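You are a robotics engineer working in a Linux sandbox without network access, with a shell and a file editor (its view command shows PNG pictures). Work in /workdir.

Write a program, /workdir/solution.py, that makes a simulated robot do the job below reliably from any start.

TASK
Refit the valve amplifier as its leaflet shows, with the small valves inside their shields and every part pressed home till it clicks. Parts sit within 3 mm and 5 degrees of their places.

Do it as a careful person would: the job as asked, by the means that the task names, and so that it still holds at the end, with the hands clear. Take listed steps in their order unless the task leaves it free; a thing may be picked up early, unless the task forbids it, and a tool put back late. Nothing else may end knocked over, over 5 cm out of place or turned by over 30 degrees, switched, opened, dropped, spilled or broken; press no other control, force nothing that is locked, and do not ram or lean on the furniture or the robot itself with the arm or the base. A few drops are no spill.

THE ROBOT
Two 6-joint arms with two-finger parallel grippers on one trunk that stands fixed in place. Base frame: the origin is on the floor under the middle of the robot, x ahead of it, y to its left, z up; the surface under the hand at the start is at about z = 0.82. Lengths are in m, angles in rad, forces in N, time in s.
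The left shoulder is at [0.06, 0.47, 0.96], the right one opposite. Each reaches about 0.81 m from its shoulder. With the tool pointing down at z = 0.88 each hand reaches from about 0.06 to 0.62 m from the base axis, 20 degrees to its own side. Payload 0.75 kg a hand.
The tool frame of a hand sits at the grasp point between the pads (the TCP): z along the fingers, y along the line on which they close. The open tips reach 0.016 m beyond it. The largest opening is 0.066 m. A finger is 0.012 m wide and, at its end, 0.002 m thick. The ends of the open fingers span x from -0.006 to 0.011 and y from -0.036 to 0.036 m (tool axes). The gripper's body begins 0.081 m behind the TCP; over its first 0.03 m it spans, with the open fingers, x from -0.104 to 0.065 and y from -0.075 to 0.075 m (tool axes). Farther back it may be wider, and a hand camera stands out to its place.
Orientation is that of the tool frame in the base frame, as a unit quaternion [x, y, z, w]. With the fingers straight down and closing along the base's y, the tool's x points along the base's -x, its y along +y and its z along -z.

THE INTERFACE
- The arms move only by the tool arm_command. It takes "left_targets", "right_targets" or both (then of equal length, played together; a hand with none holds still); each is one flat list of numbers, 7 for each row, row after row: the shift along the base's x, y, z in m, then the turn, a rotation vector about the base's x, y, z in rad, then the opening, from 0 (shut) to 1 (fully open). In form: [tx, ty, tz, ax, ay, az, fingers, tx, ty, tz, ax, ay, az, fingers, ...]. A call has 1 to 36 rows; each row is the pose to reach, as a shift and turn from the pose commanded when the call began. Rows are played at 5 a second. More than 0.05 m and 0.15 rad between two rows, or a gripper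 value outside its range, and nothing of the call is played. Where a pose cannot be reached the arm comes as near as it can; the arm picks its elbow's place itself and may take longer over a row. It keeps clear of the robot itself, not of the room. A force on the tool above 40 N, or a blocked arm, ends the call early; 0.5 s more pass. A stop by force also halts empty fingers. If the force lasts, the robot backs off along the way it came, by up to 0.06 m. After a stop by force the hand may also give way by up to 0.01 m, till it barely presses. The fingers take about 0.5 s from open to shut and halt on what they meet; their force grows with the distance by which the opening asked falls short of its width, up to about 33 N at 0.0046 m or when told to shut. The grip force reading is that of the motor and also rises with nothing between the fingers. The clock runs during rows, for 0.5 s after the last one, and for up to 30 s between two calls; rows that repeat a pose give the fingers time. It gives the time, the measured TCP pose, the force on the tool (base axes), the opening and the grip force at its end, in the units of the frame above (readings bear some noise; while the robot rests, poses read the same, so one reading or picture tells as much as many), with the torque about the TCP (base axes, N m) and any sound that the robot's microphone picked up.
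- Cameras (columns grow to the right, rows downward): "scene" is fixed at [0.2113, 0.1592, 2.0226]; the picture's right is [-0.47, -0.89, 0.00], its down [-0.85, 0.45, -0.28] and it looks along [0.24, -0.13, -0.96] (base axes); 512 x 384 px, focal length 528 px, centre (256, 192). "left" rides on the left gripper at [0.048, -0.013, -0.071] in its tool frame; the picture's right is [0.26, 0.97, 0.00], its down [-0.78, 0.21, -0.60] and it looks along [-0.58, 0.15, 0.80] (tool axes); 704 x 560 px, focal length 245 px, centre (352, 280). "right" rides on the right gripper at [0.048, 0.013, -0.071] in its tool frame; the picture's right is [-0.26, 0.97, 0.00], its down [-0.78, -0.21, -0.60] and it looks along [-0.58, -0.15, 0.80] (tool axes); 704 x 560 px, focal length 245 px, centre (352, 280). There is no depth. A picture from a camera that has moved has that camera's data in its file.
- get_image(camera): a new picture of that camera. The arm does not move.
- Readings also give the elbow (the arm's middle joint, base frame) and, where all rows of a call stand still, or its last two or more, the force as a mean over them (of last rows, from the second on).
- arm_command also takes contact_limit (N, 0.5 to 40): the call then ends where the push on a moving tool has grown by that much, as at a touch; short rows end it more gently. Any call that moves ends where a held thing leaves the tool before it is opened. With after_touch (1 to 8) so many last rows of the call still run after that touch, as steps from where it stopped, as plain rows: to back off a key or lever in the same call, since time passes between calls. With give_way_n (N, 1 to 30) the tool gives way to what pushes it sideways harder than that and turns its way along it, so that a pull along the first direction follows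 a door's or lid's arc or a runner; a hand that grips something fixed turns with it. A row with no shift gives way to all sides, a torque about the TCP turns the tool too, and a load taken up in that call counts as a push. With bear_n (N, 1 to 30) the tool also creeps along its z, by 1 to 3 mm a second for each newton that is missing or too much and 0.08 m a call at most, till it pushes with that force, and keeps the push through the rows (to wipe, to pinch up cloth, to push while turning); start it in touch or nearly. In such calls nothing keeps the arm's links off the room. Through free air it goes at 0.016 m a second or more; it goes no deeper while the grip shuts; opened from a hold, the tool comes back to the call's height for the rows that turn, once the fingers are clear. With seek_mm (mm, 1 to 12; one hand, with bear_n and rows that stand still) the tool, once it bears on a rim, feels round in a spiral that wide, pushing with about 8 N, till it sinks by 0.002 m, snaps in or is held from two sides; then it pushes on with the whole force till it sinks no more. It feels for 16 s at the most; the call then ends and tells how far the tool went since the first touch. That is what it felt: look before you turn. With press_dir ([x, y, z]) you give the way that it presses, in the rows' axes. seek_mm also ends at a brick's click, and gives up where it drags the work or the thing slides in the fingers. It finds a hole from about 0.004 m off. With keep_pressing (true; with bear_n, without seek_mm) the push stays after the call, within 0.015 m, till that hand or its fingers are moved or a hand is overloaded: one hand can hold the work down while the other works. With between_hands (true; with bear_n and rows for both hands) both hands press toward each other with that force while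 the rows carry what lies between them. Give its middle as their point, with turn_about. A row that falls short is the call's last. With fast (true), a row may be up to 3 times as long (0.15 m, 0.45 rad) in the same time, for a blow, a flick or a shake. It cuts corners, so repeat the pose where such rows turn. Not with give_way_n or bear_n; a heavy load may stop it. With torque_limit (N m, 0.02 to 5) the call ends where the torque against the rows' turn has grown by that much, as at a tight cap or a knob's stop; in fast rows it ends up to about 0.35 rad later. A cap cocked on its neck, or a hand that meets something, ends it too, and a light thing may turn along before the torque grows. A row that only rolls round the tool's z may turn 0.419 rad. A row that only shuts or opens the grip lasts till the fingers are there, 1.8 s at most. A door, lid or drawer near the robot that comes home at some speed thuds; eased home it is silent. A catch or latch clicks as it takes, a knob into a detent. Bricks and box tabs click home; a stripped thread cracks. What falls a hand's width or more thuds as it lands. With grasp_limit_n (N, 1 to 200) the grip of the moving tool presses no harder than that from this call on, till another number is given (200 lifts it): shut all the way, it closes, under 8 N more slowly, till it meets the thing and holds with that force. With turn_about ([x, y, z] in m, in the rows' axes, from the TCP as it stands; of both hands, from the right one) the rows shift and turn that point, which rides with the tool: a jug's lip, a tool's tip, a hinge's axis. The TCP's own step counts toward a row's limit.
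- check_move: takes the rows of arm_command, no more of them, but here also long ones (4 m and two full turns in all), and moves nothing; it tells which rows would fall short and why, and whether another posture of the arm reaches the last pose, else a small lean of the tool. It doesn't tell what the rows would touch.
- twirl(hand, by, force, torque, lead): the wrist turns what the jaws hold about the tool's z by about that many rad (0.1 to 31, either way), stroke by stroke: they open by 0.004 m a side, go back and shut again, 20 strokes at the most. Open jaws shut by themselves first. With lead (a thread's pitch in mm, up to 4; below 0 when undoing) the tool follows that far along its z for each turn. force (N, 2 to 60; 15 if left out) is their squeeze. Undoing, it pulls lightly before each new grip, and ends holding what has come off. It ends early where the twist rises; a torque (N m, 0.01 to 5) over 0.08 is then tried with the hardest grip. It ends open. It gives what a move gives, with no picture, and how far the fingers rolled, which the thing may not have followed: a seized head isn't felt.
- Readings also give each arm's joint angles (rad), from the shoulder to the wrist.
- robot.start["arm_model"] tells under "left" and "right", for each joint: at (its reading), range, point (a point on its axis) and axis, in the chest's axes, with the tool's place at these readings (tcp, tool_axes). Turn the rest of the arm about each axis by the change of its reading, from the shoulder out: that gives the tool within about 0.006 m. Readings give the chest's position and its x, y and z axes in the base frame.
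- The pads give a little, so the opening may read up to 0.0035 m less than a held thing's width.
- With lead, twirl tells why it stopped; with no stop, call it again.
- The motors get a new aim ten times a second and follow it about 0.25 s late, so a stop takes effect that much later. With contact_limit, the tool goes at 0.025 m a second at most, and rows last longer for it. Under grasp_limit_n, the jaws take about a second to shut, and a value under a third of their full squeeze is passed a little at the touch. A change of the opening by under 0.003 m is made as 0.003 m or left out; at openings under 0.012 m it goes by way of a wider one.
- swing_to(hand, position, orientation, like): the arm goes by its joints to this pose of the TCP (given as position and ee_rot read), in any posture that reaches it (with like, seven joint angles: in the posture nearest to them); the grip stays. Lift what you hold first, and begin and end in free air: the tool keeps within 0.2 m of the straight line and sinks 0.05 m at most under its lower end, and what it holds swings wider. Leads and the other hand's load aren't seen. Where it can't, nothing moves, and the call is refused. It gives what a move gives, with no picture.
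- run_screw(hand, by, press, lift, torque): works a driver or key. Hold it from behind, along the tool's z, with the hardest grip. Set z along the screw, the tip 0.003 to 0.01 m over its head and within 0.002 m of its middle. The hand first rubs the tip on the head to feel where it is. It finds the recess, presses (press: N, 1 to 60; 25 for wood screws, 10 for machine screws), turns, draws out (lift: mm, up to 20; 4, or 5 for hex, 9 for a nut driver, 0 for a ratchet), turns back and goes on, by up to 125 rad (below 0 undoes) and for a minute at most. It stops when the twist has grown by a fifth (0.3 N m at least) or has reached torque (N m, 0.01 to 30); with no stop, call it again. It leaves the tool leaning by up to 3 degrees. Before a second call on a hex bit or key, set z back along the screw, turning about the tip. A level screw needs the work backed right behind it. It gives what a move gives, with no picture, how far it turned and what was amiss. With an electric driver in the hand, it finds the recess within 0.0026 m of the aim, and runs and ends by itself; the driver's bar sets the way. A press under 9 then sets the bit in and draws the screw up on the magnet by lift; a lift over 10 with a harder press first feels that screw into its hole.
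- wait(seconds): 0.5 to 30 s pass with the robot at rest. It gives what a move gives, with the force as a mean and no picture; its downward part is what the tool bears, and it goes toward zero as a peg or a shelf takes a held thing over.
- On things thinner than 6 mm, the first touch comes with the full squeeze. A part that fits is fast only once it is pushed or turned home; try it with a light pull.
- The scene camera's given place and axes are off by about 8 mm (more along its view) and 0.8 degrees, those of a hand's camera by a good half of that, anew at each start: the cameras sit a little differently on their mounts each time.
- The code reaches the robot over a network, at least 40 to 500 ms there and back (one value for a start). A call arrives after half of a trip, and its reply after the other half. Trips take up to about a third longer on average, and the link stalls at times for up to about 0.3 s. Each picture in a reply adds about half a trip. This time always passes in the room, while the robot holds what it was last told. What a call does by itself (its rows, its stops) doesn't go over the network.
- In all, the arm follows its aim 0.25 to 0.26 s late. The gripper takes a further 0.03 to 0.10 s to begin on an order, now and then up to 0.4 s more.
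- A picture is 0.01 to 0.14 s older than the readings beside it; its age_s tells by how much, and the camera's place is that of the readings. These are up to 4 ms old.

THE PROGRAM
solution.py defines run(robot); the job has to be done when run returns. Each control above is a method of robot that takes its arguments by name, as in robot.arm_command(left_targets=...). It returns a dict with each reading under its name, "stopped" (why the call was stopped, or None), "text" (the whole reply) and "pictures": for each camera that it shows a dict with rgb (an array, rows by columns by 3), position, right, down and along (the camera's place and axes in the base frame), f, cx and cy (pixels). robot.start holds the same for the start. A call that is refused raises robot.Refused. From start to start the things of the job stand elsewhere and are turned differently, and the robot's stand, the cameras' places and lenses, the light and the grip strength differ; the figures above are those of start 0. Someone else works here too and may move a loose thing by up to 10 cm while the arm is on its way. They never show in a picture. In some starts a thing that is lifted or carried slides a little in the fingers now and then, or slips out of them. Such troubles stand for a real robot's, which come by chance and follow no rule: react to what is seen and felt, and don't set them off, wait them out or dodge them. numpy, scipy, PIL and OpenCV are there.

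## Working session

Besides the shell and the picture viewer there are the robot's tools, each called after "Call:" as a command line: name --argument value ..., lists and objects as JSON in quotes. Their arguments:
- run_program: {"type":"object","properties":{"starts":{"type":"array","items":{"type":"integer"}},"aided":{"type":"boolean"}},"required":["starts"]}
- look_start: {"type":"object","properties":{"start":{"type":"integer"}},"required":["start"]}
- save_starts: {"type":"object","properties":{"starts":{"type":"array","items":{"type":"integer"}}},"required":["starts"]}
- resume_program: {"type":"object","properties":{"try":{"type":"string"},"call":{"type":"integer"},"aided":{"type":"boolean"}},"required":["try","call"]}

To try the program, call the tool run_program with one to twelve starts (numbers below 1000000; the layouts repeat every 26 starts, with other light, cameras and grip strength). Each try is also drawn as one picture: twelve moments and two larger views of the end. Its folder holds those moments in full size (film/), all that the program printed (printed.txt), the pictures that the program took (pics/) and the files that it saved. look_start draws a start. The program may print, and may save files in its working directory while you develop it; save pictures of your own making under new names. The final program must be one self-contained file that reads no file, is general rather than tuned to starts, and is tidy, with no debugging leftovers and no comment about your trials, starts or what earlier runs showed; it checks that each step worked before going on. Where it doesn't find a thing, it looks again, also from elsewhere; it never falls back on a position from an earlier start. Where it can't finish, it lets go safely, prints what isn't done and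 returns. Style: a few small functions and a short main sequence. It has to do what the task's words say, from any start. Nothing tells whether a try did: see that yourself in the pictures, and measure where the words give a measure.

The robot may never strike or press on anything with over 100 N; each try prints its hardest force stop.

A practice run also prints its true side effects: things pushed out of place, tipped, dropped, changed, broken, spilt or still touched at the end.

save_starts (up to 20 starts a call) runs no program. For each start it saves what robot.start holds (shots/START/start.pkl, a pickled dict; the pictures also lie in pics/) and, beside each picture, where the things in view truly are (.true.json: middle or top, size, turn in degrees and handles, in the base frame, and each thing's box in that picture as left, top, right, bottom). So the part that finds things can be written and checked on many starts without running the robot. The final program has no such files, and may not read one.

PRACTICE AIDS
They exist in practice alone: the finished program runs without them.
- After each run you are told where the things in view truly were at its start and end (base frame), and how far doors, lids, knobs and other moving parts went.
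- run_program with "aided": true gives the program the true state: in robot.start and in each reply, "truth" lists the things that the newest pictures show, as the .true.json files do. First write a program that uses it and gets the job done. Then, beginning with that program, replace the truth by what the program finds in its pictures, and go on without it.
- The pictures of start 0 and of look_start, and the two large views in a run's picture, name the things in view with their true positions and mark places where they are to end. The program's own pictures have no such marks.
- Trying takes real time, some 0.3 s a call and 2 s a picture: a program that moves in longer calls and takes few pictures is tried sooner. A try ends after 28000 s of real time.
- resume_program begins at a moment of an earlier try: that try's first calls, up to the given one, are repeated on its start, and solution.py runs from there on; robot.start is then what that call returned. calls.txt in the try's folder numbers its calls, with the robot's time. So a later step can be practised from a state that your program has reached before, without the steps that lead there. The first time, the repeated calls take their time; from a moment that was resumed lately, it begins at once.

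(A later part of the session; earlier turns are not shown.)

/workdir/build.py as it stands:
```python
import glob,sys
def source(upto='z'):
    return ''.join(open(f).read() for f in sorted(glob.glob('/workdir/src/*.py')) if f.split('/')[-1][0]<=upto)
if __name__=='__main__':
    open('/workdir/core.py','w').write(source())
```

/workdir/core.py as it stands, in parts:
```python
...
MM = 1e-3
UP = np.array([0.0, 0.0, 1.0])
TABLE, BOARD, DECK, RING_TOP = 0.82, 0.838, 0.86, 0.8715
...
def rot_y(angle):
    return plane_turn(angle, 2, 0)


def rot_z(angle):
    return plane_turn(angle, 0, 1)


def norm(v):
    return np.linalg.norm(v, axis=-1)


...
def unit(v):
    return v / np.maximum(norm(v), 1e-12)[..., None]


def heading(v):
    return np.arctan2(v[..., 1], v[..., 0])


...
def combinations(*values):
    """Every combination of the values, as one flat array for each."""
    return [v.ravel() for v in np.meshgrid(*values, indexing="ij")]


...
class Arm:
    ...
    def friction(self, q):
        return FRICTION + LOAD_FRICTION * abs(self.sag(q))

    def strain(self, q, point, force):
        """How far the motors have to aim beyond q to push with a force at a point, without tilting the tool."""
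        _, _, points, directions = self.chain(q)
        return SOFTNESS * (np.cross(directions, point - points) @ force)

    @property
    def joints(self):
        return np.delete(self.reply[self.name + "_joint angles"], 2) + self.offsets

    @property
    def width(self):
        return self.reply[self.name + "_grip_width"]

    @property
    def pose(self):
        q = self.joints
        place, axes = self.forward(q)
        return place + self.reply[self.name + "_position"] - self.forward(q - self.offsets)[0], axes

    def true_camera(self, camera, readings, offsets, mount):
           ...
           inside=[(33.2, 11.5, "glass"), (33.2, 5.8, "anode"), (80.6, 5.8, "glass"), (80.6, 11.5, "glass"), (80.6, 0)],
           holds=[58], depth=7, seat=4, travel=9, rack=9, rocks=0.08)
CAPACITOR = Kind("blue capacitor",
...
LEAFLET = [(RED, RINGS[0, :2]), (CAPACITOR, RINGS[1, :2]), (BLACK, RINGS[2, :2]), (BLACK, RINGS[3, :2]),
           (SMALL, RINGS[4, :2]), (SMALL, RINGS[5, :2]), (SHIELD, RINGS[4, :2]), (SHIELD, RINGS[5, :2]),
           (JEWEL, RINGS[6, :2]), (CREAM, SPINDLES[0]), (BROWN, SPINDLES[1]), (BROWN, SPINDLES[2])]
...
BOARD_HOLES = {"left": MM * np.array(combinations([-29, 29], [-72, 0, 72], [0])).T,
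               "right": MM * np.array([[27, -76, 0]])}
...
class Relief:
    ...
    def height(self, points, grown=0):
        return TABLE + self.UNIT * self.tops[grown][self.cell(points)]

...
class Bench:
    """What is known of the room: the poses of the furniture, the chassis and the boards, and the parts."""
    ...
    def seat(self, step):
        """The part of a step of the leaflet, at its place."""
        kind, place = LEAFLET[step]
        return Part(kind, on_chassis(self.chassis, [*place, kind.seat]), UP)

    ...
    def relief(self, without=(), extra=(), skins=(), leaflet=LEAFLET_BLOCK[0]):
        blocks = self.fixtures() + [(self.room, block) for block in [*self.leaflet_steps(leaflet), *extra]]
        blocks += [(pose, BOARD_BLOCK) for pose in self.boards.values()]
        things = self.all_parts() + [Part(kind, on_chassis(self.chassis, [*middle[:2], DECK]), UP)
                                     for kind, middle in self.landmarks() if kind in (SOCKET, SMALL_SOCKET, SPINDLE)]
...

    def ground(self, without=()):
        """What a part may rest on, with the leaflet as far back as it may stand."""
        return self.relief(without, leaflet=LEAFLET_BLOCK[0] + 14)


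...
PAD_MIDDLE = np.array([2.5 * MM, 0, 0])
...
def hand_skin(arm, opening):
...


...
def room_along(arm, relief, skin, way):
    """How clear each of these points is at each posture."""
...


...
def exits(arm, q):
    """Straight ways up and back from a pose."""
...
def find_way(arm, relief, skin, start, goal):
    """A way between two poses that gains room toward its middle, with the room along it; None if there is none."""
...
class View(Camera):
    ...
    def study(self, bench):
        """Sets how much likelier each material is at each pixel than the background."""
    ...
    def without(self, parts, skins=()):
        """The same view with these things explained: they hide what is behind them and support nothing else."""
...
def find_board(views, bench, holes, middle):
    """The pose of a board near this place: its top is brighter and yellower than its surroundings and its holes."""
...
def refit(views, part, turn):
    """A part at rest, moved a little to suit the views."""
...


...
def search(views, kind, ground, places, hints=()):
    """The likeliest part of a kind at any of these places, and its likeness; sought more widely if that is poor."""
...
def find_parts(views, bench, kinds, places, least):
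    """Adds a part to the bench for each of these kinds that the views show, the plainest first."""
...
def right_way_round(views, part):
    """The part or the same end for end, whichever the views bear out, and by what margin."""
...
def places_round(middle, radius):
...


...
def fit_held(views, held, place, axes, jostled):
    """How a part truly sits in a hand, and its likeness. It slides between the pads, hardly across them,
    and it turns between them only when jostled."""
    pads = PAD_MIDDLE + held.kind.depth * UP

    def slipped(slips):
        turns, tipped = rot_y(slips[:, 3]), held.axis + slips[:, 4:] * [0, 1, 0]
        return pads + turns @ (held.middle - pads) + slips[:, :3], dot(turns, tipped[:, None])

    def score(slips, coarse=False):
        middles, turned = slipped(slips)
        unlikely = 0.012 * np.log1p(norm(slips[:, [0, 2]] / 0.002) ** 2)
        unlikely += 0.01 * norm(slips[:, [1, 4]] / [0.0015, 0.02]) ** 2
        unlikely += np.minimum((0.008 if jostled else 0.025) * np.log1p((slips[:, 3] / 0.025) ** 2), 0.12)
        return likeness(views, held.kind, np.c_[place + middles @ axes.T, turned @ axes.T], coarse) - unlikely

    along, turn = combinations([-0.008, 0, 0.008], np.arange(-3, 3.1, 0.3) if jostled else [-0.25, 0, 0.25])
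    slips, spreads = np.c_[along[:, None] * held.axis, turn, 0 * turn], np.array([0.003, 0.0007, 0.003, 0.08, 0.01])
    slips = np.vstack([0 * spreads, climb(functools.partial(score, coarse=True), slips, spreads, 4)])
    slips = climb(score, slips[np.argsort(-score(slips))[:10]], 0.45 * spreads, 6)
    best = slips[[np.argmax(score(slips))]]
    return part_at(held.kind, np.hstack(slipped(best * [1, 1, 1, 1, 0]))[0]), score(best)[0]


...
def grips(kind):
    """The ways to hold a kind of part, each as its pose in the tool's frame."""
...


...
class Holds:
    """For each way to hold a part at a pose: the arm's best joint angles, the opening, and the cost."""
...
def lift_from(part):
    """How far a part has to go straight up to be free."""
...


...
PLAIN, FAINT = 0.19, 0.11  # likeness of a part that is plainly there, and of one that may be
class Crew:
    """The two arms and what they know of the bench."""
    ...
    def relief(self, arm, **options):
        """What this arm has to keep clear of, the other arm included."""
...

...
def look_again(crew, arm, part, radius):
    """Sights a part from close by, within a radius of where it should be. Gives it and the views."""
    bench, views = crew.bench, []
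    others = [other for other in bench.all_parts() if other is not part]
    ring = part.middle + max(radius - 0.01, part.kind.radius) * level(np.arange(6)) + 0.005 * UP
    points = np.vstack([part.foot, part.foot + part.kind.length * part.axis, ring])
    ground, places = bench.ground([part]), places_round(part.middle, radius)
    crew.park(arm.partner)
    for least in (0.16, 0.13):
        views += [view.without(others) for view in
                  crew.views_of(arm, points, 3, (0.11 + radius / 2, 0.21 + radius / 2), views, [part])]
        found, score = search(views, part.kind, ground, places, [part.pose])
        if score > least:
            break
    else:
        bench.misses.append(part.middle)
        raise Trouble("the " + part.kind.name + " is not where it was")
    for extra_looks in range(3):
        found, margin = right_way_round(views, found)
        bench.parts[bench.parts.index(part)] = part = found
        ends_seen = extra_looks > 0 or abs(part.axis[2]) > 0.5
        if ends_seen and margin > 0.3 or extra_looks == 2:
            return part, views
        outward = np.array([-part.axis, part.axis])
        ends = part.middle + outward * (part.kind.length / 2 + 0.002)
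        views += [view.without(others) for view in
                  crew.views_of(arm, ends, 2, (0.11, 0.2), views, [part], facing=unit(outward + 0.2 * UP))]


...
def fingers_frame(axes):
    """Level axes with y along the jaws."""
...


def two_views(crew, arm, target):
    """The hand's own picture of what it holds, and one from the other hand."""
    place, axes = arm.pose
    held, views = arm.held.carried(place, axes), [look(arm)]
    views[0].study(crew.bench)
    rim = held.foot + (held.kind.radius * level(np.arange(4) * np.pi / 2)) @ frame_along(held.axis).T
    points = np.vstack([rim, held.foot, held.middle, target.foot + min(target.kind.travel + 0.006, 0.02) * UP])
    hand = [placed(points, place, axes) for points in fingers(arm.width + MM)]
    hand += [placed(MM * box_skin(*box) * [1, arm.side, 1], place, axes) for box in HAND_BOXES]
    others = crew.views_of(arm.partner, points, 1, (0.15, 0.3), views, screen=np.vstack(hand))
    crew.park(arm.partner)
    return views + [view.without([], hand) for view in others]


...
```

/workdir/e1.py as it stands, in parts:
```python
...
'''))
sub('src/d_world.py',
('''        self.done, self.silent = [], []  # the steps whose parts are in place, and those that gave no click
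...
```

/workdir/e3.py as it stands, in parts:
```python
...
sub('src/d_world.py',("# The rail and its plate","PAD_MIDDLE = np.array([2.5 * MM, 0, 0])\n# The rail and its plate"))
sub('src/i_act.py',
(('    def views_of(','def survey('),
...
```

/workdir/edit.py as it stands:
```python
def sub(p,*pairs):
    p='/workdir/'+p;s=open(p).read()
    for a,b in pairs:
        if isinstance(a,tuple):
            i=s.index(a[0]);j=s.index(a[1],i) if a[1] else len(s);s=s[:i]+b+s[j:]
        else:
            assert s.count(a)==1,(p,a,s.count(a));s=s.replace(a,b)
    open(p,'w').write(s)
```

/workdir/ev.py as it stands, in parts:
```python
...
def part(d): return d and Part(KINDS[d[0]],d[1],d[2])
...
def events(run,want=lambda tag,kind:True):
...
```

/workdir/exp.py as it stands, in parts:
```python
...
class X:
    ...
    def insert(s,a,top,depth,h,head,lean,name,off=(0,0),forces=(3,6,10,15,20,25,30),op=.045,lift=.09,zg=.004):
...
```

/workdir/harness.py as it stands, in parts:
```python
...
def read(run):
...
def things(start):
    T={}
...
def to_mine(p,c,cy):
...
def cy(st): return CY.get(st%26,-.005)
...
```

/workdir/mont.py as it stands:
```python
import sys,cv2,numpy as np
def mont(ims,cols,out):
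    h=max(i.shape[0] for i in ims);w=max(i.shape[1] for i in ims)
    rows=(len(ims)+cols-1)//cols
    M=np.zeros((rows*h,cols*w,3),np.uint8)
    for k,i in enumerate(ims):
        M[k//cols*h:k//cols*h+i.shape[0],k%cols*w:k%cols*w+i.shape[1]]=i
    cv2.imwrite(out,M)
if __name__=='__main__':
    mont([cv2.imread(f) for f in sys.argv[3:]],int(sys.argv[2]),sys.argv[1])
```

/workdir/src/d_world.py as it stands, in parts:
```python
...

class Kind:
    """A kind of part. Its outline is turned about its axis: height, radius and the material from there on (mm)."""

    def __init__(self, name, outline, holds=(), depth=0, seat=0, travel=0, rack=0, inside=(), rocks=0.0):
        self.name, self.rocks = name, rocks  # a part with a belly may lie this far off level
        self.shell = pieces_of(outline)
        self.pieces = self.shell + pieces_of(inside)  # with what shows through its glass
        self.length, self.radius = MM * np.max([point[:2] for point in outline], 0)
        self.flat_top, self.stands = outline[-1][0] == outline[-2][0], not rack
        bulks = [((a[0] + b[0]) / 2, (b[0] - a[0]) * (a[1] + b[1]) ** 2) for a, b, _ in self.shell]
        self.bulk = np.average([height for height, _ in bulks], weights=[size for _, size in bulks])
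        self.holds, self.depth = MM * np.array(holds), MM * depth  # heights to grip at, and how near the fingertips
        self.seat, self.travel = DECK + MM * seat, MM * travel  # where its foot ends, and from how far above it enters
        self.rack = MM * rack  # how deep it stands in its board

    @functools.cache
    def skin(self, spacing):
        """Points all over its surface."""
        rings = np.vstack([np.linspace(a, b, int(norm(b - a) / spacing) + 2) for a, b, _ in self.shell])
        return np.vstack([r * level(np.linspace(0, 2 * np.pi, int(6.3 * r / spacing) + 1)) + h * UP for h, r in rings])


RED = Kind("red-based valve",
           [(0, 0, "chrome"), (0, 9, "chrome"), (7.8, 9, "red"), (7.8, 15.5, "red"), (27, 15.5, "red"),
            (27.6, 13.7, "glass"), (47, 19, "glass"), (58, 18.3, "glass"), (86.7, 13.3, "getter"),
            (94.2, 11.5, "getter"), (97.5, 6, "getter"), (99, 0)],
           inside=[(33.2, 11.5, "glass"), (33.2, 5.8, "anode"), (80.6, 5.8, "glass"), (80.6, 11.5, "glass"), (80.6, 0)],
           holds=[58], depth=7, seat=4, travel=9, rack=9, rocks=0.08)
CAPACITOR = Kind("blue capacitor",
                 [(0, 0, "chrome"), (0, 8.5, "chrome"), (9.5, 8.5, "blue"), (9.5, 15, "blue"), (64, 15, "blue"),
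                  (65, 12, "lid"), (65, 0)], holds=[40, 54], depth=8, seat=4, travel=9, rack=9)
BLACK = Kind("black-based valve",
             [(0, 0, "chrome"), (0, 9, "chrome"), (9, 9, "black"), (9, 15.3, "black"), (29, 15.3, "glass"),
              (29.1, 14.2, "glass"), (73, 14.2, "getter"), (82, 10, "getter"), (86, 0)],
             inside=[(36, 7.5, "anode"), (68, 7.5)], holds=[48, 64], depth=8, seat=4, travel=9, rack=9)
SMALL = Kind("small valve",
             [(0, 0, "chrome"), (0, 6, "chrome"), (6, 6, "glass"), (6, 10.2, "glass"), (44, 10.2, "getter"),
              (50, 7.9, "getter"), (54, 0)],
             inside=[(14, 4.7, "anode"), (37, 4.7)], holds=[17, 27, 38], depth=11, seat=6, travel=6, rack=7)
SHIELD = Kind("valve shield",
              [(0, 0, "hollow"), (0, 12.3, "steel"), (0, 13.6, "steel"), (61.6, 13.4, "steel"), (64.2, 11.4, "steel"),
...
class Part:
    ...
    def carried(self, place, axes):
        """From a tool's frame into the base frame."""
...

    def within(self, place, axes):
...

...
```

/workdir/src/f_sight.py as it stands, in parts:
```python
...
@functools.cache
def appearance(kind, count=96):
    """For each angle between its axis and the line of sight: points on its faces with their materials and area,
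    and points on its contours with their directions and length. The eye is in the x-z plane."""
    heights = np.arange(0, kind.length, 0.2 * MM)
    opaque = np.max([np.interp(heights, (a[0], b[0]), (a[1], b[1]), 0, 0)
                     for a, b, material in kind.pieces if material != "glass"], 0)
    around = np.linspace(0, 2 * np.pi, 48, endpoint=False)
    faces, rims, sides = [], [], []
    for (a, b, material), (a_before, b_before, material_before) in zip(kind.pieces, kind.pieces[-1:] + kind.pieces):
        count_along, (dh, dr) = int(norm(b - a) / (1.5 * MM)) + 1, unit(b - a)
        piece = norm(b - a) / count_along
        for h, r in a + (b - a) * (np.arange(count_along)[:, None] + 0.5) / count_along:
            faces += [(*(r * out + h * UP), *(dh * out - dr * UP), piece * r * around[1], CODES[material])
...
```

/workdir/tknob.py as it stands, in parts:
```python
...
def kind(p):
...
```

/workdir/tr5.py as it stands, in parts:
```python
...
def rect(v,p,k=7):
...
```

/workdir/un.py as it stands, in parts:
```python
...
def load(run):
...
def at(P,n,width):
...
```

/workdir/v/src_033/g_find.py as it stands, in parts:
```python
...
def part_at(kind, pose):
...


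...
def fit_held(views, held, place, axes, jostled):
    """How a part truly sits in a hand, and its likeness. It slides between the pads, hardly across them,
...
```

View /workdir/v/m.jpg

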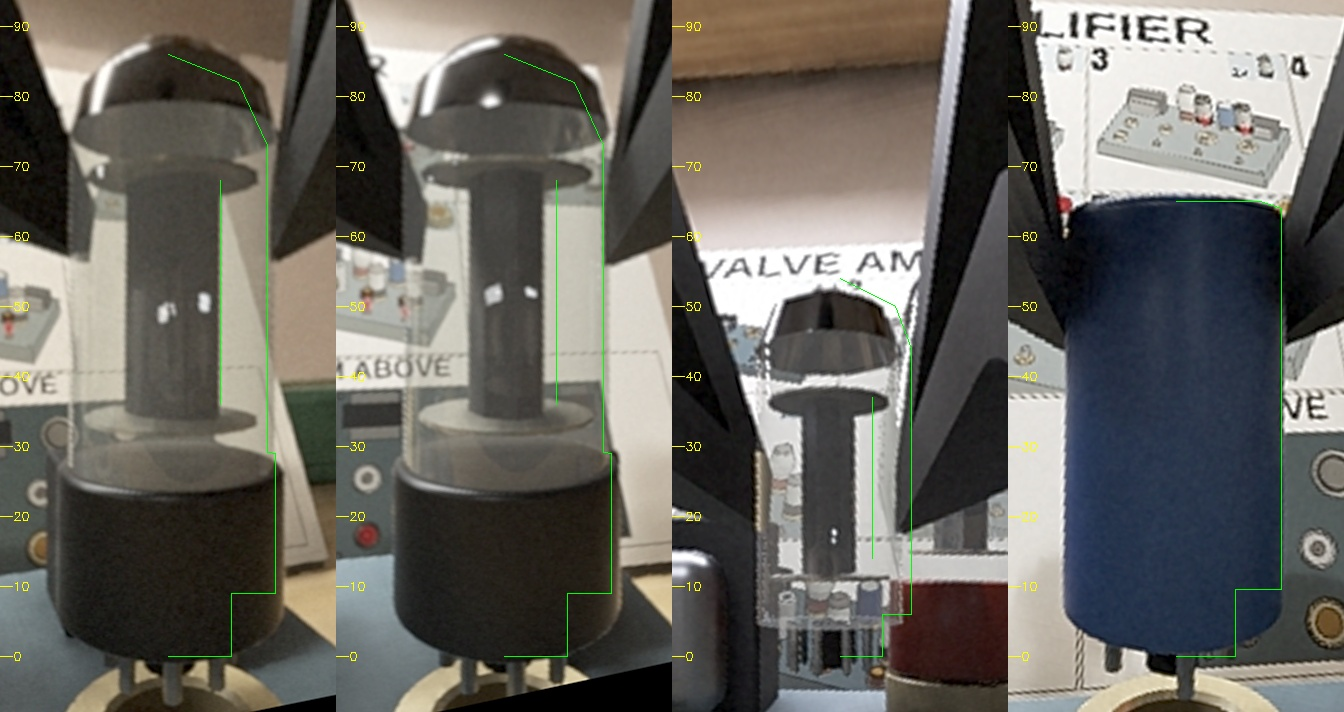

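```bash
cd /workdir && python - <<'EOF'
from edit import sub
sub('src/d_world.py',
(('BLACK = Kind(','SHIELD = Kind'),
'''BLACK = Kind("black-based valve",
             [(0, 0, "chrome"), (0, 9, "chrome"), (7.8, 9, "black"), (7.8, 15.5, "black"), (27.2, 15.5, "black"),
              (27.8, 14.2, "glass"), (74.7, 14, "getter"), (81.5, 11.3, "getter"), (85.5, 5.5, "getter"), (87, 0)],
             inside=electrodes(33.4, 68.7, 6, 12), holds=[48, 64], depth=8, seat=4, travel=9, rack=9)
SMALL = Kind("small valve",
             [(0, 0, "chrome"), (0, 6, "chrome"), (5.7, 6, "glass"), (5.7, 10.2, "glass"), (43.5, 10, "getter"),
              (49.3, 7.7, "getter"), (52, 1.5, "glass"), (54, 0)],
             inside=electrodes(11.4, 36.4, 4.2, 8.5), holds=[17, 27, 38], depth=11, seat=6, travel=6, rack=7)
'''),
('''           inside=[(33.2, 11.5, "glass"), (33.2, 5.8, "anode"), (80.6, 5.8, "glass"), (80.6, 11.5, "glass"), (80.6, 0)],
           holds=[58]''','''           inside=electrodes(33.2, 80.6, 5.8, 11.5), holds=[58]'''),
('class Kind:\n','''def electrodes(low, high, anode, disc):
    """The outline of a valve's anode between its two mica discs."""
    return [(low, disc, "glass"), (low, anode, "anode"), (high, anode, "glass"), (high, disc, "glass"), (high, 0)]


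class Kind:
'''))
sub('src/f_sight.py',
('def appearance(kind, count=96):','def appearance(kind):'),
('''    heights = np.arange(0, kind.length, 0.2 * MM)
''','''    heights, count = np.arange(0, kind.length, 0.2 * MM), 96 if len(kind.pieces) < 10 else 224
'''))
EOF
python build.py; cat > tr8.py <<'EOF'
from ev import *
import sys;sys.path.insert(0,'v');import core_old
mods=[core] if 'new' in sys.argv else [core_old,core]
for K,f in ((RED,'redheld'),(BLACK,'held_black'),(SMALL,'held_small')):
    E=[e for e in pickle.load(open(f'v/{f}.pkl','rb')) if (e['pose'][1]@e['held'][1])[2]>.9]
    for M in mods:
        k=[x for x,_ in M.LEAFLET if x.name==K.name][0]
        for jost in (False,True):
            rng=np.random.default_rng(1);R=[];t0=time.time()
            for e in E:
                F=fingers_frame(e['pose'][1])
                for _ in range(2):
                    g=M.part_at(k,np.r_[e['true']['mid']+F@(rng.normal(size=3)*[.002,.0004,.002]),F@rot_y(rng.normal()*(.035 if jost or K is RED else .01))@UP]).within(*e['pose'])
                    h,s=M.fit_held(e['views'],g,*e['pose'],jost);p=h.carried(*e['pose'])
                    R.append([*((p.middle-e['true']['mid'])@F*1000),np.degrees(np.arccos(p.axis[2]))-e['true']['tilt'],s])
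            R=np.array(R);print(K.name[:5],M.__name__,jost,'mean',R.mean(0),'sd',R.std(0)[:4],'max',abs(R).max(0)[:4],f'{(time.time()-t0)/len(R):.2f}s')
EOF
python tr8.py; sed -n 124,226p src/g_find.py
```

```text
red-b core_old False mean [-0.15  0.21 -1.3  -0.39  0.13] sd [1.69 0.66 0.98 1.65] max [3.14 1.85 3.03 3.41] 0.13s
red-b core_old True mean [ 0.14  0.19 -1.36 -0.42  0.13] sd [1.47 0.65 1.03 1.39] max [3.33 1.6  3.31 3.83] 0.46s
red-b core False mean [ 0.09  0.42 -0.14 -0.41  0.16] sd [0.98 0.53 0.54 1.57] max [2.92 1.71 1.15 3.47] 0.33s
red-b core True mean [0.24 0.45 0.01 0.04 0.17] sd [0.76 0.54 0.43 1.13] max [1.58 1.58 1.04 2.62] 0.89s
black core_old False mean [-0.39 -0.04 -0.89 -0.28  0.15] sd [1.36 0.82 0.75 0.89] max [4.51 1.75 2.27 1.88] 0.11s
black core_old True mean [-0.31  0.06 -0.89  0.45  0.15] sd [1.43 0.84 0.74 1.19] max [4.67 1.77 2.31 3.55] 0.34s
black core False mean [ 0.24  0.07  0.42 -0.35  0.14] sd [1.21 0.8  0.62 0.86] max [2.99 1.67 1.7  1.98] 0.24s
black core True mean [0.27 0.04 0.37 0.41 0.14] sd [1.16 0.71 0.59 1.06] max [3.12 1.67 1.31 2.73] 0.83s
small core_old False mean [-0.34 -0.22 -1.07 -0.09  0.12] sd [1.16 0.53 0.93 1.08] max [3.76 1.25 3.89 3.57] 0.11s
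small core_old True mean [-0.41 -0.23 -1.15  0.47  0.12] sd [1.2  0.53 0.8  1.27] max [3.44 1.14 3.56 3.08] 0.33s
small core False mean [-0.73 -0.19 -0.09 -0.13  0.1 ] sd [0.93 0.62 0.6  1.09] max [3.14 1.4  1.62 3.7 ] 0.23s
small core True mean [-0.85 -0.18  0.01  0.51  0.1 ] sd [0.8  0.56 0.47 1.02] max [3.65 1.26 0.92 3.39] 0.76s
def striking(spots, odds):
    """The spots, first those whose odds stand out most from their neighbourhood, as a patch of glare does not."""
    cells = np.unique(spots[:, :2] // 0.06 @ [100, 1], return_inverse=True)[1]
    around = np.bincount(cells, odds) / np.bincount(cells)
    return spots[np.argsort(0.7 * around[cells] - odds)]


def resting_poses(views, kind, ground, places, breadth):
    """The ways in which a part could lie at so many of these places, or stand at five times as many."""
    marks = [(CODES[material], (a[0] + b[0]) / 2, norm(b - a)) for a, b, material in kind.pieces
             if max(a[1], b[1]) > 0.004 and material not in ("chrome", "glass")]
    codes, heights, sizes = map(np.array, zip(*marks))
    overhanging = places[ground.height(places, -2) > ground.height(places) + 0.01]
    surface = np.r_[ground.height(places), ground.height(overhanging, -2)]
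    places, half, poses = np.vstack([places, overhanging]), kind.length / 2, []
    lying, in_board = level(np.arange(16) * np.pi / 8), (abs(surface - BOARD) < MM) & (kind.rack > 0)
    # The middle's height, the height and the place along the axis of a telling spot, the axes, and where.
    ways = [(half, 2 * half - 0.004, 0, [UP, -UP][:1 + kind.flat_top], surface < DECK + MM),
            (kind.radius, kind.radius, np.average(heights, weights=sizes) - half, lying, surface < DECK + MM),
            (half - kind.rack, 2 * half - kind.rack - 0.004, 0, [UP], in_board)]
    for height, spot_height, along, axes, free in ways:
        spots, odds, count = np.c_[places, surface + spot_height][free], 0, 0.5
        for view in views:
            _, rows, columns, seen = view.locate(spots)
            seen = seen * np.minimum(0.18 / norm(spots - view.place), 1) ** 2
            odds, count = odds + seen * view.odds[codes[:, None], rows >> 1, columns >> 1].max(0), count + seen
        best = striking(spots, odds / count)[:breadth * (1 if len(axes) > 2 else 5)] + (height - spot_height) * UP
        poses += [np.c_[best - along * axis, np.tile(axis, (len(best), 1))] for axis in axes]
    return np.vstack(poses)


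def settle_pose(views, kind, ground, poses, hints):
    """The best fit near these poses and its likeness; standing or lying unless it plainly leans."""
    poses = np.vstack([poses, *[part_at(kind, pose).turned_over().pose for pose in poses if abs(pose[5]) < 0.5]])
    pose, score = fit(views, kind, poses, leeway(kind, poses, 0.003, 0.15))
    tipped = [np.r_[pose[:3] + 0.003 * UP, rot(0.6 * level(head)) @ unit(pose[3:])] for head in np.arange(0, 6, 1.05)]
    leaning, leaning_score = fit(views, kind, np.vstack([pose, *tipped, *hints]), [0.004] * 3 + [0.2] * 3)
    sunken = part_at(kind, leaning).skin(4 * MM)[:, 2].min() < TABLE - 0.004
    if leaning_score > score + 0.07 and fits_in(kind, ground, leaning[None])[0] and not sunken:
        at_rest = np.r_[leaning[:2], pose[2], unit(leaning[3:]) * ([1, 1, 0] if abs(pose[5]) < 0.5 else UP)]
        hardly = abs(leaning[2] - pose[2]) < 0.004 and norm(at_rest[3:]) > 0.995
        pose, score = at_rest if hardly else leaning, leaning_score
    return part_at(kind, pose), score


def search(views, kind, ground, places, hints=()):
    """The likeliest part of a kind at any of these places, and its likeness; sought more widely if that is poor."""
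    guesses = [(Part(kind, [*places[0], TABLE], UP), 0)]
    for breadth in (400, 4000):
        poses = resting_poses(views, kind, ground, places, breadth)
        poses = poses[in_batches(functools.partial(fits_in, kind, ground), poses)]
        if len(poses):
            scores = in_batches(lambda batch: rating(support(views, kind, batch, True), kind, False), poses)
            starts = [best_apart(poses[group], scores[group], 8, [0.016, 0.016, 0.005, 3, 3, 1])
                      for group in (poses[:, 5] == 0, poses[:, 5] != 0) if group.any()]
            guesses.append(settle_pose(views, kind, ground, np.vstack(starts), hints))
        if guesses[-1][1] > 0.23 or breadth > len(places):
            break
    return max(guesses, key=lambda guess: guess[1])


def find_parts(views, bench, kinds, places, least):
    """Adds a part to the bench for each of these kinds that the views show, the plainest first."""
    def plainness(part, score):
        return (score > least) + score * (part.kind.length * part.kind.radius) ** 0.3

    kinds, guesses = list(kinds), {}
    views = [view.without(bench.parts) for view in views]
    while kinds:
        ground = bench.ground()
        guesses = {kind: guesses.get(kind) or search(views, kind, ground, places) for kind in dict.fromkeys(kinds)}
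        part, score = max(guesses.values(), key=lambda guess: plainness(*guess))
        if score < least:
            break
        bench.parts.append(part)
        kinds.remove(part.kind)
        views = [view.without([part]) for view in views]
        guesses = {kind: guess for kind, guess in guesses.items() if norm(guess[0].middle - part.middle) > 0.06}
    return guesses


def weight_of_evidence(views, part):
    """All that speaks for a part, with each view free to be a little off."""
    steps = MM * np.arange(-2, 2.1, 0.5)
    shifts, total = np.array(combinations(steps, steps, [0])).T, 0
    area_once, length_once = (np.mean(values) for values in appearance(part.kind)[3:])
    for view in views:
        middles = part.middle + shifts @ frame_along(unit(view.place - part.middle)).T
        colour, edge, _, length = evidence(view, part.kind, middles, np.tile(part.axis, (len(middles), 1)))
        total += np.max(0.35 * colour / area_once + 1.17 * (edge - 0.1 * length) / length_once)
    return total


def right_way_round(views, part):
    """The part or the same end for end, whichever the views bear out, and by what margin."""
    standing = abs(part.axis[2]) > 0.999
    if standing and not part.kind.flat_top:
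        return part, np.inf
    other = part_at(part.kind, part.pose * [1, 1, 1, -1, -1, -1]) if standing else part.turned_over()
    ways = [refit(views, way, 0.03) for way in (part, other)]
    margin = weight_of_evidence(views, ways[0]) - weight_of_evidence(views, ways[1])
    return ways[int(margin < 0)], abs(margin)
```

```bash
cd /workdir && python - <<'EOF'
from edit import sub
import re
sub('src/d_world.py',
("holds=[58], depth=7, seat=4, travel=9,","holds=[58], depth=7, seat=4, travel=9.5,"),
("holds=[48, 64], depth=8, seat=4, travel=9,","holds=[48, 64], depth=8, seat=4, travel=9.5,"),
("holds=[17, 27, 38], depth=11, seat=6, travel=6,","holds=[17, 27, 38], depth=11, seat=6, travel=6.5,"))
sub('src/g_find.py',
('''    and it turns between them only when jostled."""
    pads = PAD_MIDDLE + held.kind.depth * UP
''','''    and it turns between them only when jostled or held by a belly."""
    pads, firmness = PAD_MIDDLE + held.kind.depth * UP, 0.008 if jostled or held.kind.rocks else 0.025
'''),
("np.minimum((0.008 if jostled else 0.025) * np.log1p","np.minimum(firmness * np.log1p"))
sub('src/i_act.py',
('''    points = np.vstack([rim, held.foot, held.middle, target.foot + min(target.kind.travel + 0.006, 0.02) * UP])
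''','''    points = np.vstack([rim, held.foot, held.middle, held.top,
                        target.foot + min(target.kind.travel + 0.006, 0.02) * UP])
'''),
("np.vstack([part.foot, part.foot + part.kind.length * part.axis, ring])","np.vstack([part.foot, part.top, ring])"))
sub('src/d_world.py',
('''    @property
    def pose(self):
        return np.r_[self.middle''','''    @property
    def top(self):
        return self.foot + self.axis * self.kind.length

    @property
    def pose(self):
        return np.r_[self.middle'''))
for f in ('b_arm','d_world','h_plan','i_act'):
    s=open(f'src/{f}.py').read().replace('LEEWAY','RESERVE').replace('leeway','reserve');open(f'src/{f}.py','w').write(s)
EOF
python build.py; python lint.py core.py; grep -n -i "reserve" core.py | cut -c1-130; cat > t137.py <<'EOF'
from un import *
arms,ch,P=load('033_start137');at(P,299,.066);a=arms['left'];r=arms['right'];r.reply={'right_joint angles':np.insert(r.rest-r.offsets,2,0),'right_grip_width':.066}
c=Crew.__new__(Crew);c.arms=[a,r];c.bench=b=Bench(ch);b.done=[0,1,2,3,4]
b.boards={'left':np.r_[to_mine([.55,.267,0],ch,-.005)[:2],.12]};p=part_at(SMALL,np.r_[to_mine([.521,.263,.858],ch,-.005),UP]);b.parts=[p]
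H=Holds(a,b.relief(without=[p]),grips(SMALL),p,lift_from(p));G=Holds(a,b.relief(without=[p]),grips(SMALL),b.seat(5),.018);rel=c.relief(a)
for i in np.argsort((H.cost+G.cost)[:108])[:8]:
    skin=hand_skin(a,H.opening[i]);w=find_way(a,rel,skin,a.joints,H.q[i])
    print(i,round(H.cost[i],1),round(G.cost[i],1),H.q[i],round(H.opening[i],4),w and (len(w[0]),w[1].min()),[int(round(1000*room_along(a,rel,skin,x).min())) for x in exits(a,H.q[i])])
EOF
python t137.py
```

```text
once: ['numpy']
130:RESERVE = np.array([0.02, 0.01, 0.14, 0.1, 0.08, 0.05])  # rad by which a correction may leave that range
168:    def inverse(self, place, axes, reserve=False):
170:        Plans are made without the reserve, so that it is left for corrections."""
180:        free = np.all((q > JOINT_RANGE[:, 0] - reserve * RESERVE) & (q < JOINT_RANGE[:, 1] + reserve * RESERVE), -1)
181:        free &= q[..., 4] < 1.85 + 0.25 * np.cos(q[..., 5]) + reserve * 0.04
182:        free &= np.minimum(place[..., 0] - 0.22, wrist[..., 0] - 0.08) > reserve * -0.01
789:    return np.vstack([q, arm.inverse(places[1:], axes, reserve=True)])
1441:    return arm.inverse(target.foot - axes @ held.foot, axes, reserve=True)
1825:    goal = arm.inverse(place + shift, axes, reserve=True)
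1870:        q = arm.inverse(place - max(sunk[-1], 0) * UP, axes, reserve=True)
1890:        rocked = arm.inverse(place + (axes - turned) @ foot, turned, reserve=True)
16 [578.92  -2.67   8.34] 0.15547185605400293 [(array([-17.85,   1.97,  -0.68,  29.92,  33.26, -32.93]), array([ 1.62, -5.92,  0.85,  2.37, -1.7 , -5.87])), (array([  2.73,  -1.51,   2.78,  11.56,  -8.76, 109.52]), array([ 3.08,  4.59,  1.39,  2.98,  2.55, -6.5 ]))]
65 0.4 0.7 [ 0.28  0.39  1.75  0.58  0.69 -1.16] 0.0294 (122, np.float64(0.002)) [2, 2, 2, 2, 2, 2, 2, 2, -9, 0, -8, -2, 2, -1, -1, 2, 2, 2, 2, 2, 2]
64 0.4 0.7 [ 0.52  0.38  1.82 -0.51  0.54  0.91] 0.0294 (70, np.float64(0.004)) [4, 4, 4, 4, 4, 4, 4, 4, -17, -8, -15, -6, 1, -1, -1, 4, 4, 4, 4, 4, 4]
67 0.6 0.5 [ 0.22  0.4   1.87  0.99  0.6  -1.59] 0.0294 (126, np.float64(0.002)) [2, 2, 2, 2, 2, 2, 2, 2, -19, -13, -18, -10, 0, -12, -12, 2, 2, 2, 2, 2, 2]
68 0.6 0.5 [ 0.67  0.47  1.7  -0.87  0.9   1.74] 0.0294 (42, np.float64(0.004)) [4, 4, 2, 4, 2, 4, 2, 2, -13, -6, -12, -7, 1, -7, -7, 4, 4, 4, 4, 4, 2]
44 0.5 0.7 [0.18 0.86 0.98 0.6  1.67 1.  ] 0.0294 (93, np.float64(0.004)) [4, 4, 4, -19, -12, -18, -12, -1, -12, -12, 4, 4, 4, 3]
46 0.4 0.9 [0.22 0.72 1.21 0.5  1.41 1.13] 0.0294 (70, np.float64(0.002)) [2, 2, 2, 2, 2, 2, 2, -29, -23, -28, -22, -13, -22, -22, 2, 2, 2, 2, 2, 2]
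47 0.4 0.9 [ 0.63  0.7   1.22 -0.51  1.41 -1.16] 0.0294 (152, np.float64(0.002)) [2, 2, 2, 2, 2, 2, 2, -18, -11, -17, -11, -2, -11, -11, 2, 2, 2, 2, 2, 2]
43 0.6 0.8 [0.18 0.88 0.99 0.59 1.65 0.98] 0.0294 (86, np.float64(0.002)) [2, 2, 2, -30, -23, -29, -23, -12, -23, -23, 2, 2, 2, 2]
```

```bash
cd /workdir && cat > tr9.py <<'EOF'
from ev import *
import sys,collections;sys.path.insert(0,'v');import core_old
runs=[d.split('/')[1] for k in ('027','030','036') for d in sorted(glob.glob(f'runs/{k}_*'))];R=collections.defaultdict(list)
for run in runs:
    for e in events(run,lambda t,k:k in(RED,BLACK,SMALL) and t=='look'):
        p=e['part'];b=e['bench'];b.parts=[o for o in b.parts if norm(o.pose-p.pose)>1e-6];g=b.ground()
        for M in (core_old,core):
            k=[x for x,_ in M.LEAFLET if x.name==p.kind.name][0]
            f,s=M.search(e['views'][:3],k,g,places_round(p.middle+[.003,-.002,0],.02));f,m=M.right_way_round(e['views'],f)
            R[k.name[:5],abs(p.axis[2])<.5,M.__name__].append([s,min(m,9),f.axis@p.axis,1000*norm(f.middle-e['true']['mid']),abs(np.degrees(np.arccos(f.axis[2]))-e['true']['tilt'])])
for k in sorted(R): r=np.array(R[k]);print(k,len(r),'mean',r.mean(0),'min',r.min(0)[:3],'max',r.max(0)[3:])
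EOF
cat > tr10.py <<'EOF'
from un import *
import sys;sys.path.insert(0,'v');import core_old
for run in sys.argv[1:]:
    import io,contextlib
    st=int(run.split('start')[1])
    with contextlib.redirect_stdout(io.StringIO()): arms,ch,P=load(run)
    b=Bench(ch);V=[at(P,n,.066) for n in sorted(P) if n>41 and np.isfinite(P[n][2][0])][:16];t0=time.time()
    for v in V: v.study(b)
    for a in arms.values(): b.boards[a.name]=find_board(V,b,BOARD_HOLES[a.name],b.room[:2]+[-.03,-.3*a.side])
    for v in V: v.study(b)
    places=b.room[:2]+np.array(combinations(np.arange(-0.31,0.14,0.005),np.arange(-0.6,0.6,0.005))).T;S={};s0=core.search
    def s1(*a): r=s0(*a);S[id(r[0])]=r;return r
    core.search=s1;kinds=[k for k,_ in LEAFLET];places=places[b.ground().height(places)<BOARD+MM]
    g=find_parts(V,b,kinds,places,PLAIN);W=[v.without(b.parts) for v in V];ph=[s0(W,k,b.ground(),places)[1] for k in(RED,BLACK,SMALL)];core.search=s0;T=things(st)
    print(run,f'{time.time()-t0:.0f}s',' '.join(f"{p.kind.name[:5]}{'_'*int(abs(p.axis[2])<.5)}:{S[id(p)][1]:.2f}/{1000*min(norm(p.middle-to_mine(t['centre'],ch,cy(st))) for t in T if t['name']==p.kind.name):.0f}" for p in b.parts if p.kind in(RED,BLACK,SMALL)),'phantoms',np.array(ph),'missing',[(k.name,round(x[1],2)) for k,x in g.items()],flush=True)
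EOF
python tr9.py
```

```text
('black', np.False_, 'core') 13 mean [0.34 9.   1.   0.98 0.  ] min [0.31 9.   1.  ] max [1.78 0.  ]
('black', np.False_, 'core_old') 13 mean [0.34 9.   1.   0.82 0.  ] min [0.3 9.  1. ] max [1.88 0.  ]
('black', np.True_, 'core') 4 mean [0.37 1.34 1.   3.22 2.  ] min [0.33 1.15 1.  ] max [3.59 2.  ]
('black', np.True_, 'core_old') 4 mean [0.41 1.28 1.   1.97 2.  ] min [0.39 1.18 1.  ] max [2.58 2.  ]
('red-b', np.False_, 'core') 8 mean [0.31 9.   1.   0.86 0.  ] min [0.25 9.   1.  ] max [1.19 0.  ]
('red-b', np.False_, 'core_old') 8 mean [0.28 9.   1.   1.09 0.  ] min [0.26 9.   1.  ] max [1.36 0.  ]
('red-b', np.True_, 'core') 3 mean [0.44 1.62 1.   2.8  0.39] min [0.43 1.57 1.  ] max [3.35 0.62]
('red-b', np.True_, 'core_old') 3 mean [0.38 1.63 1.   1.28 0.9 ] min [0.37 1.39 1.  ] max [1.79 1.08]
('small', np.False_, 'core') 12 mean [0.31 9.   1.   0.65 0.  ] min [0.29 9.   1.  ] max [1.62 0.  ]
('small', np.False_, 'core_old') 12 mean [0.32 9.   1.   0.7  0.  ] min [0.28 9.   1.  ] max [1.34 0.  ]
('small', np.True_, 'core') 4 mean [0.34 0.23 1.   1.64 0.  ] min [0.31 0.14 1.  ] max [2.34 0.  ]
('small', np.True_, 'core_old') 4 mean [0.35 0.11 0.5  1.91 0.  ] min [ 0.3   0.03 -1.  ] max [3.28 0.  ]
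```

Call:
save_starts --starts '[128,129,131,132,136,122]'

```text
shots/128: start.pkl, pics/000_scene.true.json, pics/000_right.true.json, pics/000_left.true.json
shots/129: start.pkl, pics/000_scene.true.json, pics/000_right.true.json, pics/000_left.true.json
shots/131: start.pkl, pics/000_scene.true.json, pics/000_right.true.json, pics/000_left.true.json
shots/132: start.pkl, pics/000_scene.true.json, pics/000_right.true.json, pics/000_left.true.json
shots/136: start.pkl, pics/000_scene.true.json, pics/000_right.true.json, pics/000_left.true.json
shots/122: start.pkl, pics/000_scene.true.json, pics/000_right.true.json, pics/000_left.true.json
```

```bash
cd /workdir && (python tr10.py 029_start128 029_start129 029_start131 & python tr10.py 033_start132 033_start136 028_start122; wait)
```

```text
029_start128 83s red-b:0.34/1 black:0.33/1 black:0.30/1 small_:0.31/2 small:0.26/1 phantoms [0.05 0.06 0.06] missing []
033_start132 102s red-b:0.35/1 black:0.36/1 black:0.36/2 small:0.29/1 phantoms [0.08 0.05 0.16] missing [('small valve', np.float64(0.16))]
029_start129 96s red-b:0.34/1 black:0.32/1 black:0.31/1 small:0.27/0 small_:0.22/3 phantoms [0.05 0.04 0.08] missing []
033_start136 93s black_:0.41/3 red-b:0.32/1 black:0.32/2 small:0.28/1 small_:0.24/2 phantoms [0.04 0.04 0.09] missing []
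029_start131 97s black:0.37/1 red-b:0.33/1 black:0.35/1 small_:0.30/1 small:0.28/1 phantoms [0.04 0.04 0.08] missing []
028_start122 87s black:0.35/1 black:0.31/1 red-b:0.28/1 small_:0.32/1 small:0.28/1 phantoms [0.03 0.03 0.08] missing []
```

```bash
cd /workdir && cat > tr11.py <<'EOF'
from tr5 import *
import sys,collections;sys.path.insert(0,'v');import core_old
runs=[d.split('/')[1] for k in ('027','030','036') for d in sorted(glob.glob(f'runs/{k}_*'))];ims=[]
for run in runs:
    for e in events(run,lambda t,k:k in(RED,BLACK,SMALL) and t=='look'):
        p=e['part']
        if abs(p.axis[2])>.5: continue
        out=[]
        for M in (core_old,core):
            k=[x for x,_ in M.LEAFLET if x.name==p.kind.name][0]
            f=M.refit(e['views'],M.part_at(k,p.pose),.03);out.append((f.middle-e['true']['mid'])@rot_z(heading(f.axis))*1000)
        print(run,e['n'],k.name[:5],*out,round(np.degrees(heading(f.axis))),e['true']['size'],e['true']['foot_top_z'])
        v=min(e['views'],key=lambda v:abs(unit(v.place-f.middle)@f.axis));ims.append(rect(v,f,4))
mont(ims[:7],7,'v/m.jpg')
EOF
python tr11.py
```

```text
027_start115 321 small [ 1.58 -0.43  0.2 ] [ 2.34 -0.4   0.2 ] -112 [0.021, 0.021, 0.054] [0.818, 0.842]
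027_start115 340 small [ 0.44 -0.99  0.2 ] [ 1.32 -0.94  0.2 ] -109 [0.021, 0.021, 0.054] [0.816, 0.844]
027_start116 251 black [2.22 1.67 0.3 ] [3.26 1.5  0.3 ] 89 [0.032, 0.032, 0.086] [0.817, 0.854]
027_start117 117 red-b [ 1.6  -0.53 -0.3 ] [ 3.24 -0.16 -0.75] 135 [0.038, 0.038, 0.099] [0.809, 0.867]
027_start118 116 red-b [0.99 0.15 0.6 ] [ 2.41  0.3  -0.49] 135 [0.038, 0.038, 0.099] [0.809, 0.867]
027_start118 265 black [0.78 1.38 0.3 ] [2.15 1.42 0.3 ] 99 [0.032, 0.032, 0.086] [0.814, 0.857]
027_start118 294 black [ 1.31 -0.49  0.3 ] [ 2.79 -0.47  0.3 ] 180 [0.032, 0.032, 0.086] [0.816, 0.855]
027_start119 264 black [2.02 0.94 0.3 ] [3.25 0.85 0.3 ] 90 [0.032, 0.032, 0.086] [0.817, 0.854]
027_start119 335 small [ 0.44 -0.25  0.2 ] [ 0.99 -0.24  0.2 ] -90 [0.021, 0.021, 0.054] [0.82, 0.841]
027_start119 355 small [-0.13 -1.6   0.2 ] [ 0.6  -1.55  0.2 ] -113 [0.021, 0.021, 0.054] [0.818, 0.842]
036_start133 113 red-b [ 0.68 -0.27  0.66] [ 2.43  0.07 -0.48] 135 [0.038, 0.038, 0.099] [0.809, 0.867]
```

View /workdir/v/m.jpg

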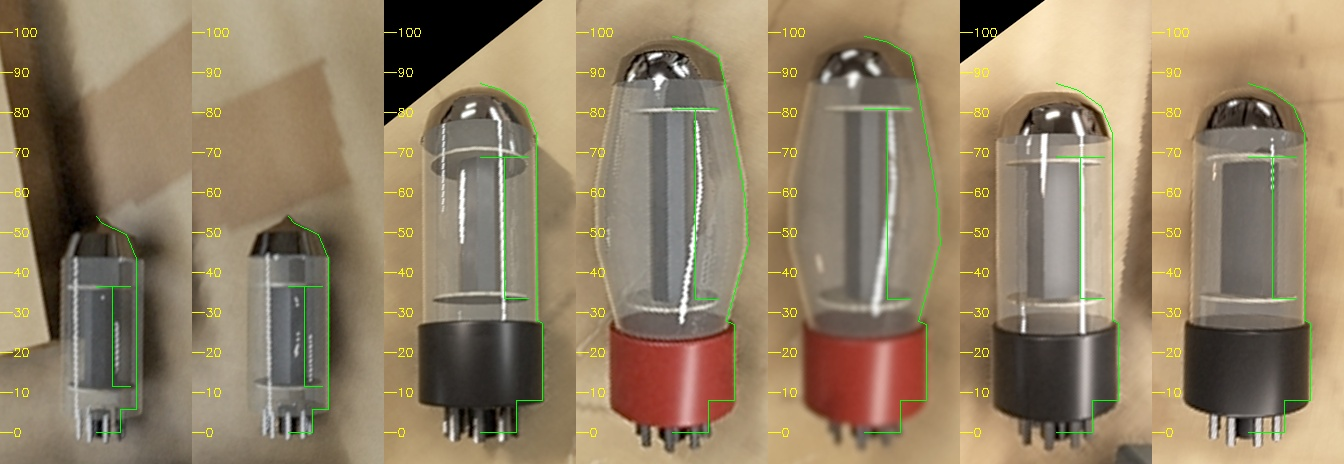

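```bash
cd /workdir && python - <<'EOF'
from edit import sub
sub('src/d_world.py',
(('RED = Kind(','CAPACITOR = Kind'),
'''RED = Kind("red-based valve",
           [(0, 0, "chrome"), (0, 9, "chrome"), (9, 9, "red"), (9, 15.5, "red"), (28.4, 15.5, "red"),
            (29, 13.7, "glass"), (48.3, 19, "glass"), (59, 18.3, "glass"), (88, 13.3, "getter"),
            (94.5, 11, "getter"), (97.7, 6, "getter"), (99, 0)],
           inside=electrodes(34.5, 82, 5.8, 11.5), holds=[58], depth=7, seat=4, travel=9, rack=9, rocks=0.08)
'''),
(('BLACK = Kind(','SHIELD = Kind'),
'''BLACK = Kind("black-based valve",
             [(0, 0, "chrome"), (0, 9, "chrome"), (9, 9, "black"), (9, 15.5, "black"), (28.4, 15.5, "black"),
              (29, 14.2, "glass"), (75.9, 14, "getter"), (82, 11, "getter"), (85.2, 5.5, "getter"), (86, 0)],
             inside=electrodes(34.6, 69.9, 6, 12), holds=[48, 64], depth=8, seat=4, travel=9, rack=9)
SMALL = Kind("small valve",
             [(0, 0, "chrome"), (0, 6, "chrome"), (6.3, 6, "glass"), (6.3, 10.2, "glass"), (44.3, 10, "getter"),
              (49.9, 7.7, "getter"), (52.2, 1.5, "glass"), (54, 0)],
             inside=electrodes(12.2, 37.2, 4.2, 8.5), holds=[17, 27, 38], depth=11, seat=6, travel=6, rack=7)
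'''))
EOF
python build.py; (python tr8.py new > v/a.txt & python tr9.py | grep "'core')"; wait; cat v/a.txt)
```

```text
('black', np.False_, 'core') 13 mean [0.33 9.   1.   0.93 0.  ] min [0.3 9.  1. ] max [1.66 0.  ]
('black', np.True_, 'core') 4 mean [0.37 1.41 1.   1.95 2.  ] min [0.34 1.26 1.  ] max [2.27 2.  ]
('red-b', np.False_, 'core') 8 mean [0.3  9.   1.   1.06 0.  ] min [0.26 9.   1.  ] max [1.56 0.  ]
('red-b', np.True_, 'core') 3 mean [0.45 1.96 1.   1.74 0.63] min [0.44 1.67 1.  ] max [2.16 0.82]
('small', np.False_, 'core') 12 mean [0.31 9.   1.   0.68 0.  ] min [0.28 9.   1.  ] max [1.63 0.  ]
('small', np.True_, 'core') 4 mean [0.34 0.22 1.   1.17 0.  ] min [0.31 0.1  1.  ] max [1.63 0.  ]
red-b core False mean [-0.09  0.58 -0.97 -0.28  0.17] sd [0.65 0.68 0.58 1.12] max [1.63 2.21 2.24 2.88] 0.44s
red-b core True mean [-0.16  0.57 -0.99 -0.03  0.17] sd [0.71 0.59 0.51 1.08] max [1.77 2.19 1.81 2.74] 1.20s
black core False mean [ 0.22  0.13 -0.94 -0.29  0.14] sd [1.41 0.89 0.7  0.83] max [3.15 1.91 2.42 1.76] 0.30s
black core True mean [-0.08  0.16 -0.77  0.71  0.14] sd [1.21 0.78 0.59 1.32] max [2.9  1.67 2.24 3.61] 1.04s
small core False mean [-0.96 -0.24 -0.7  -0.12  0.1 ] sd [0.69 0.57 0.49 1.04] max [3.58 1.35 1.48 3.59] 0.28s
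small core True mean [-0.99 -0.24 -0.65  0.5   0.1 ] sd [0.7  0.58 0.47 1.04] max [3.66 1.37 1.27 2.92] 0.88s
```

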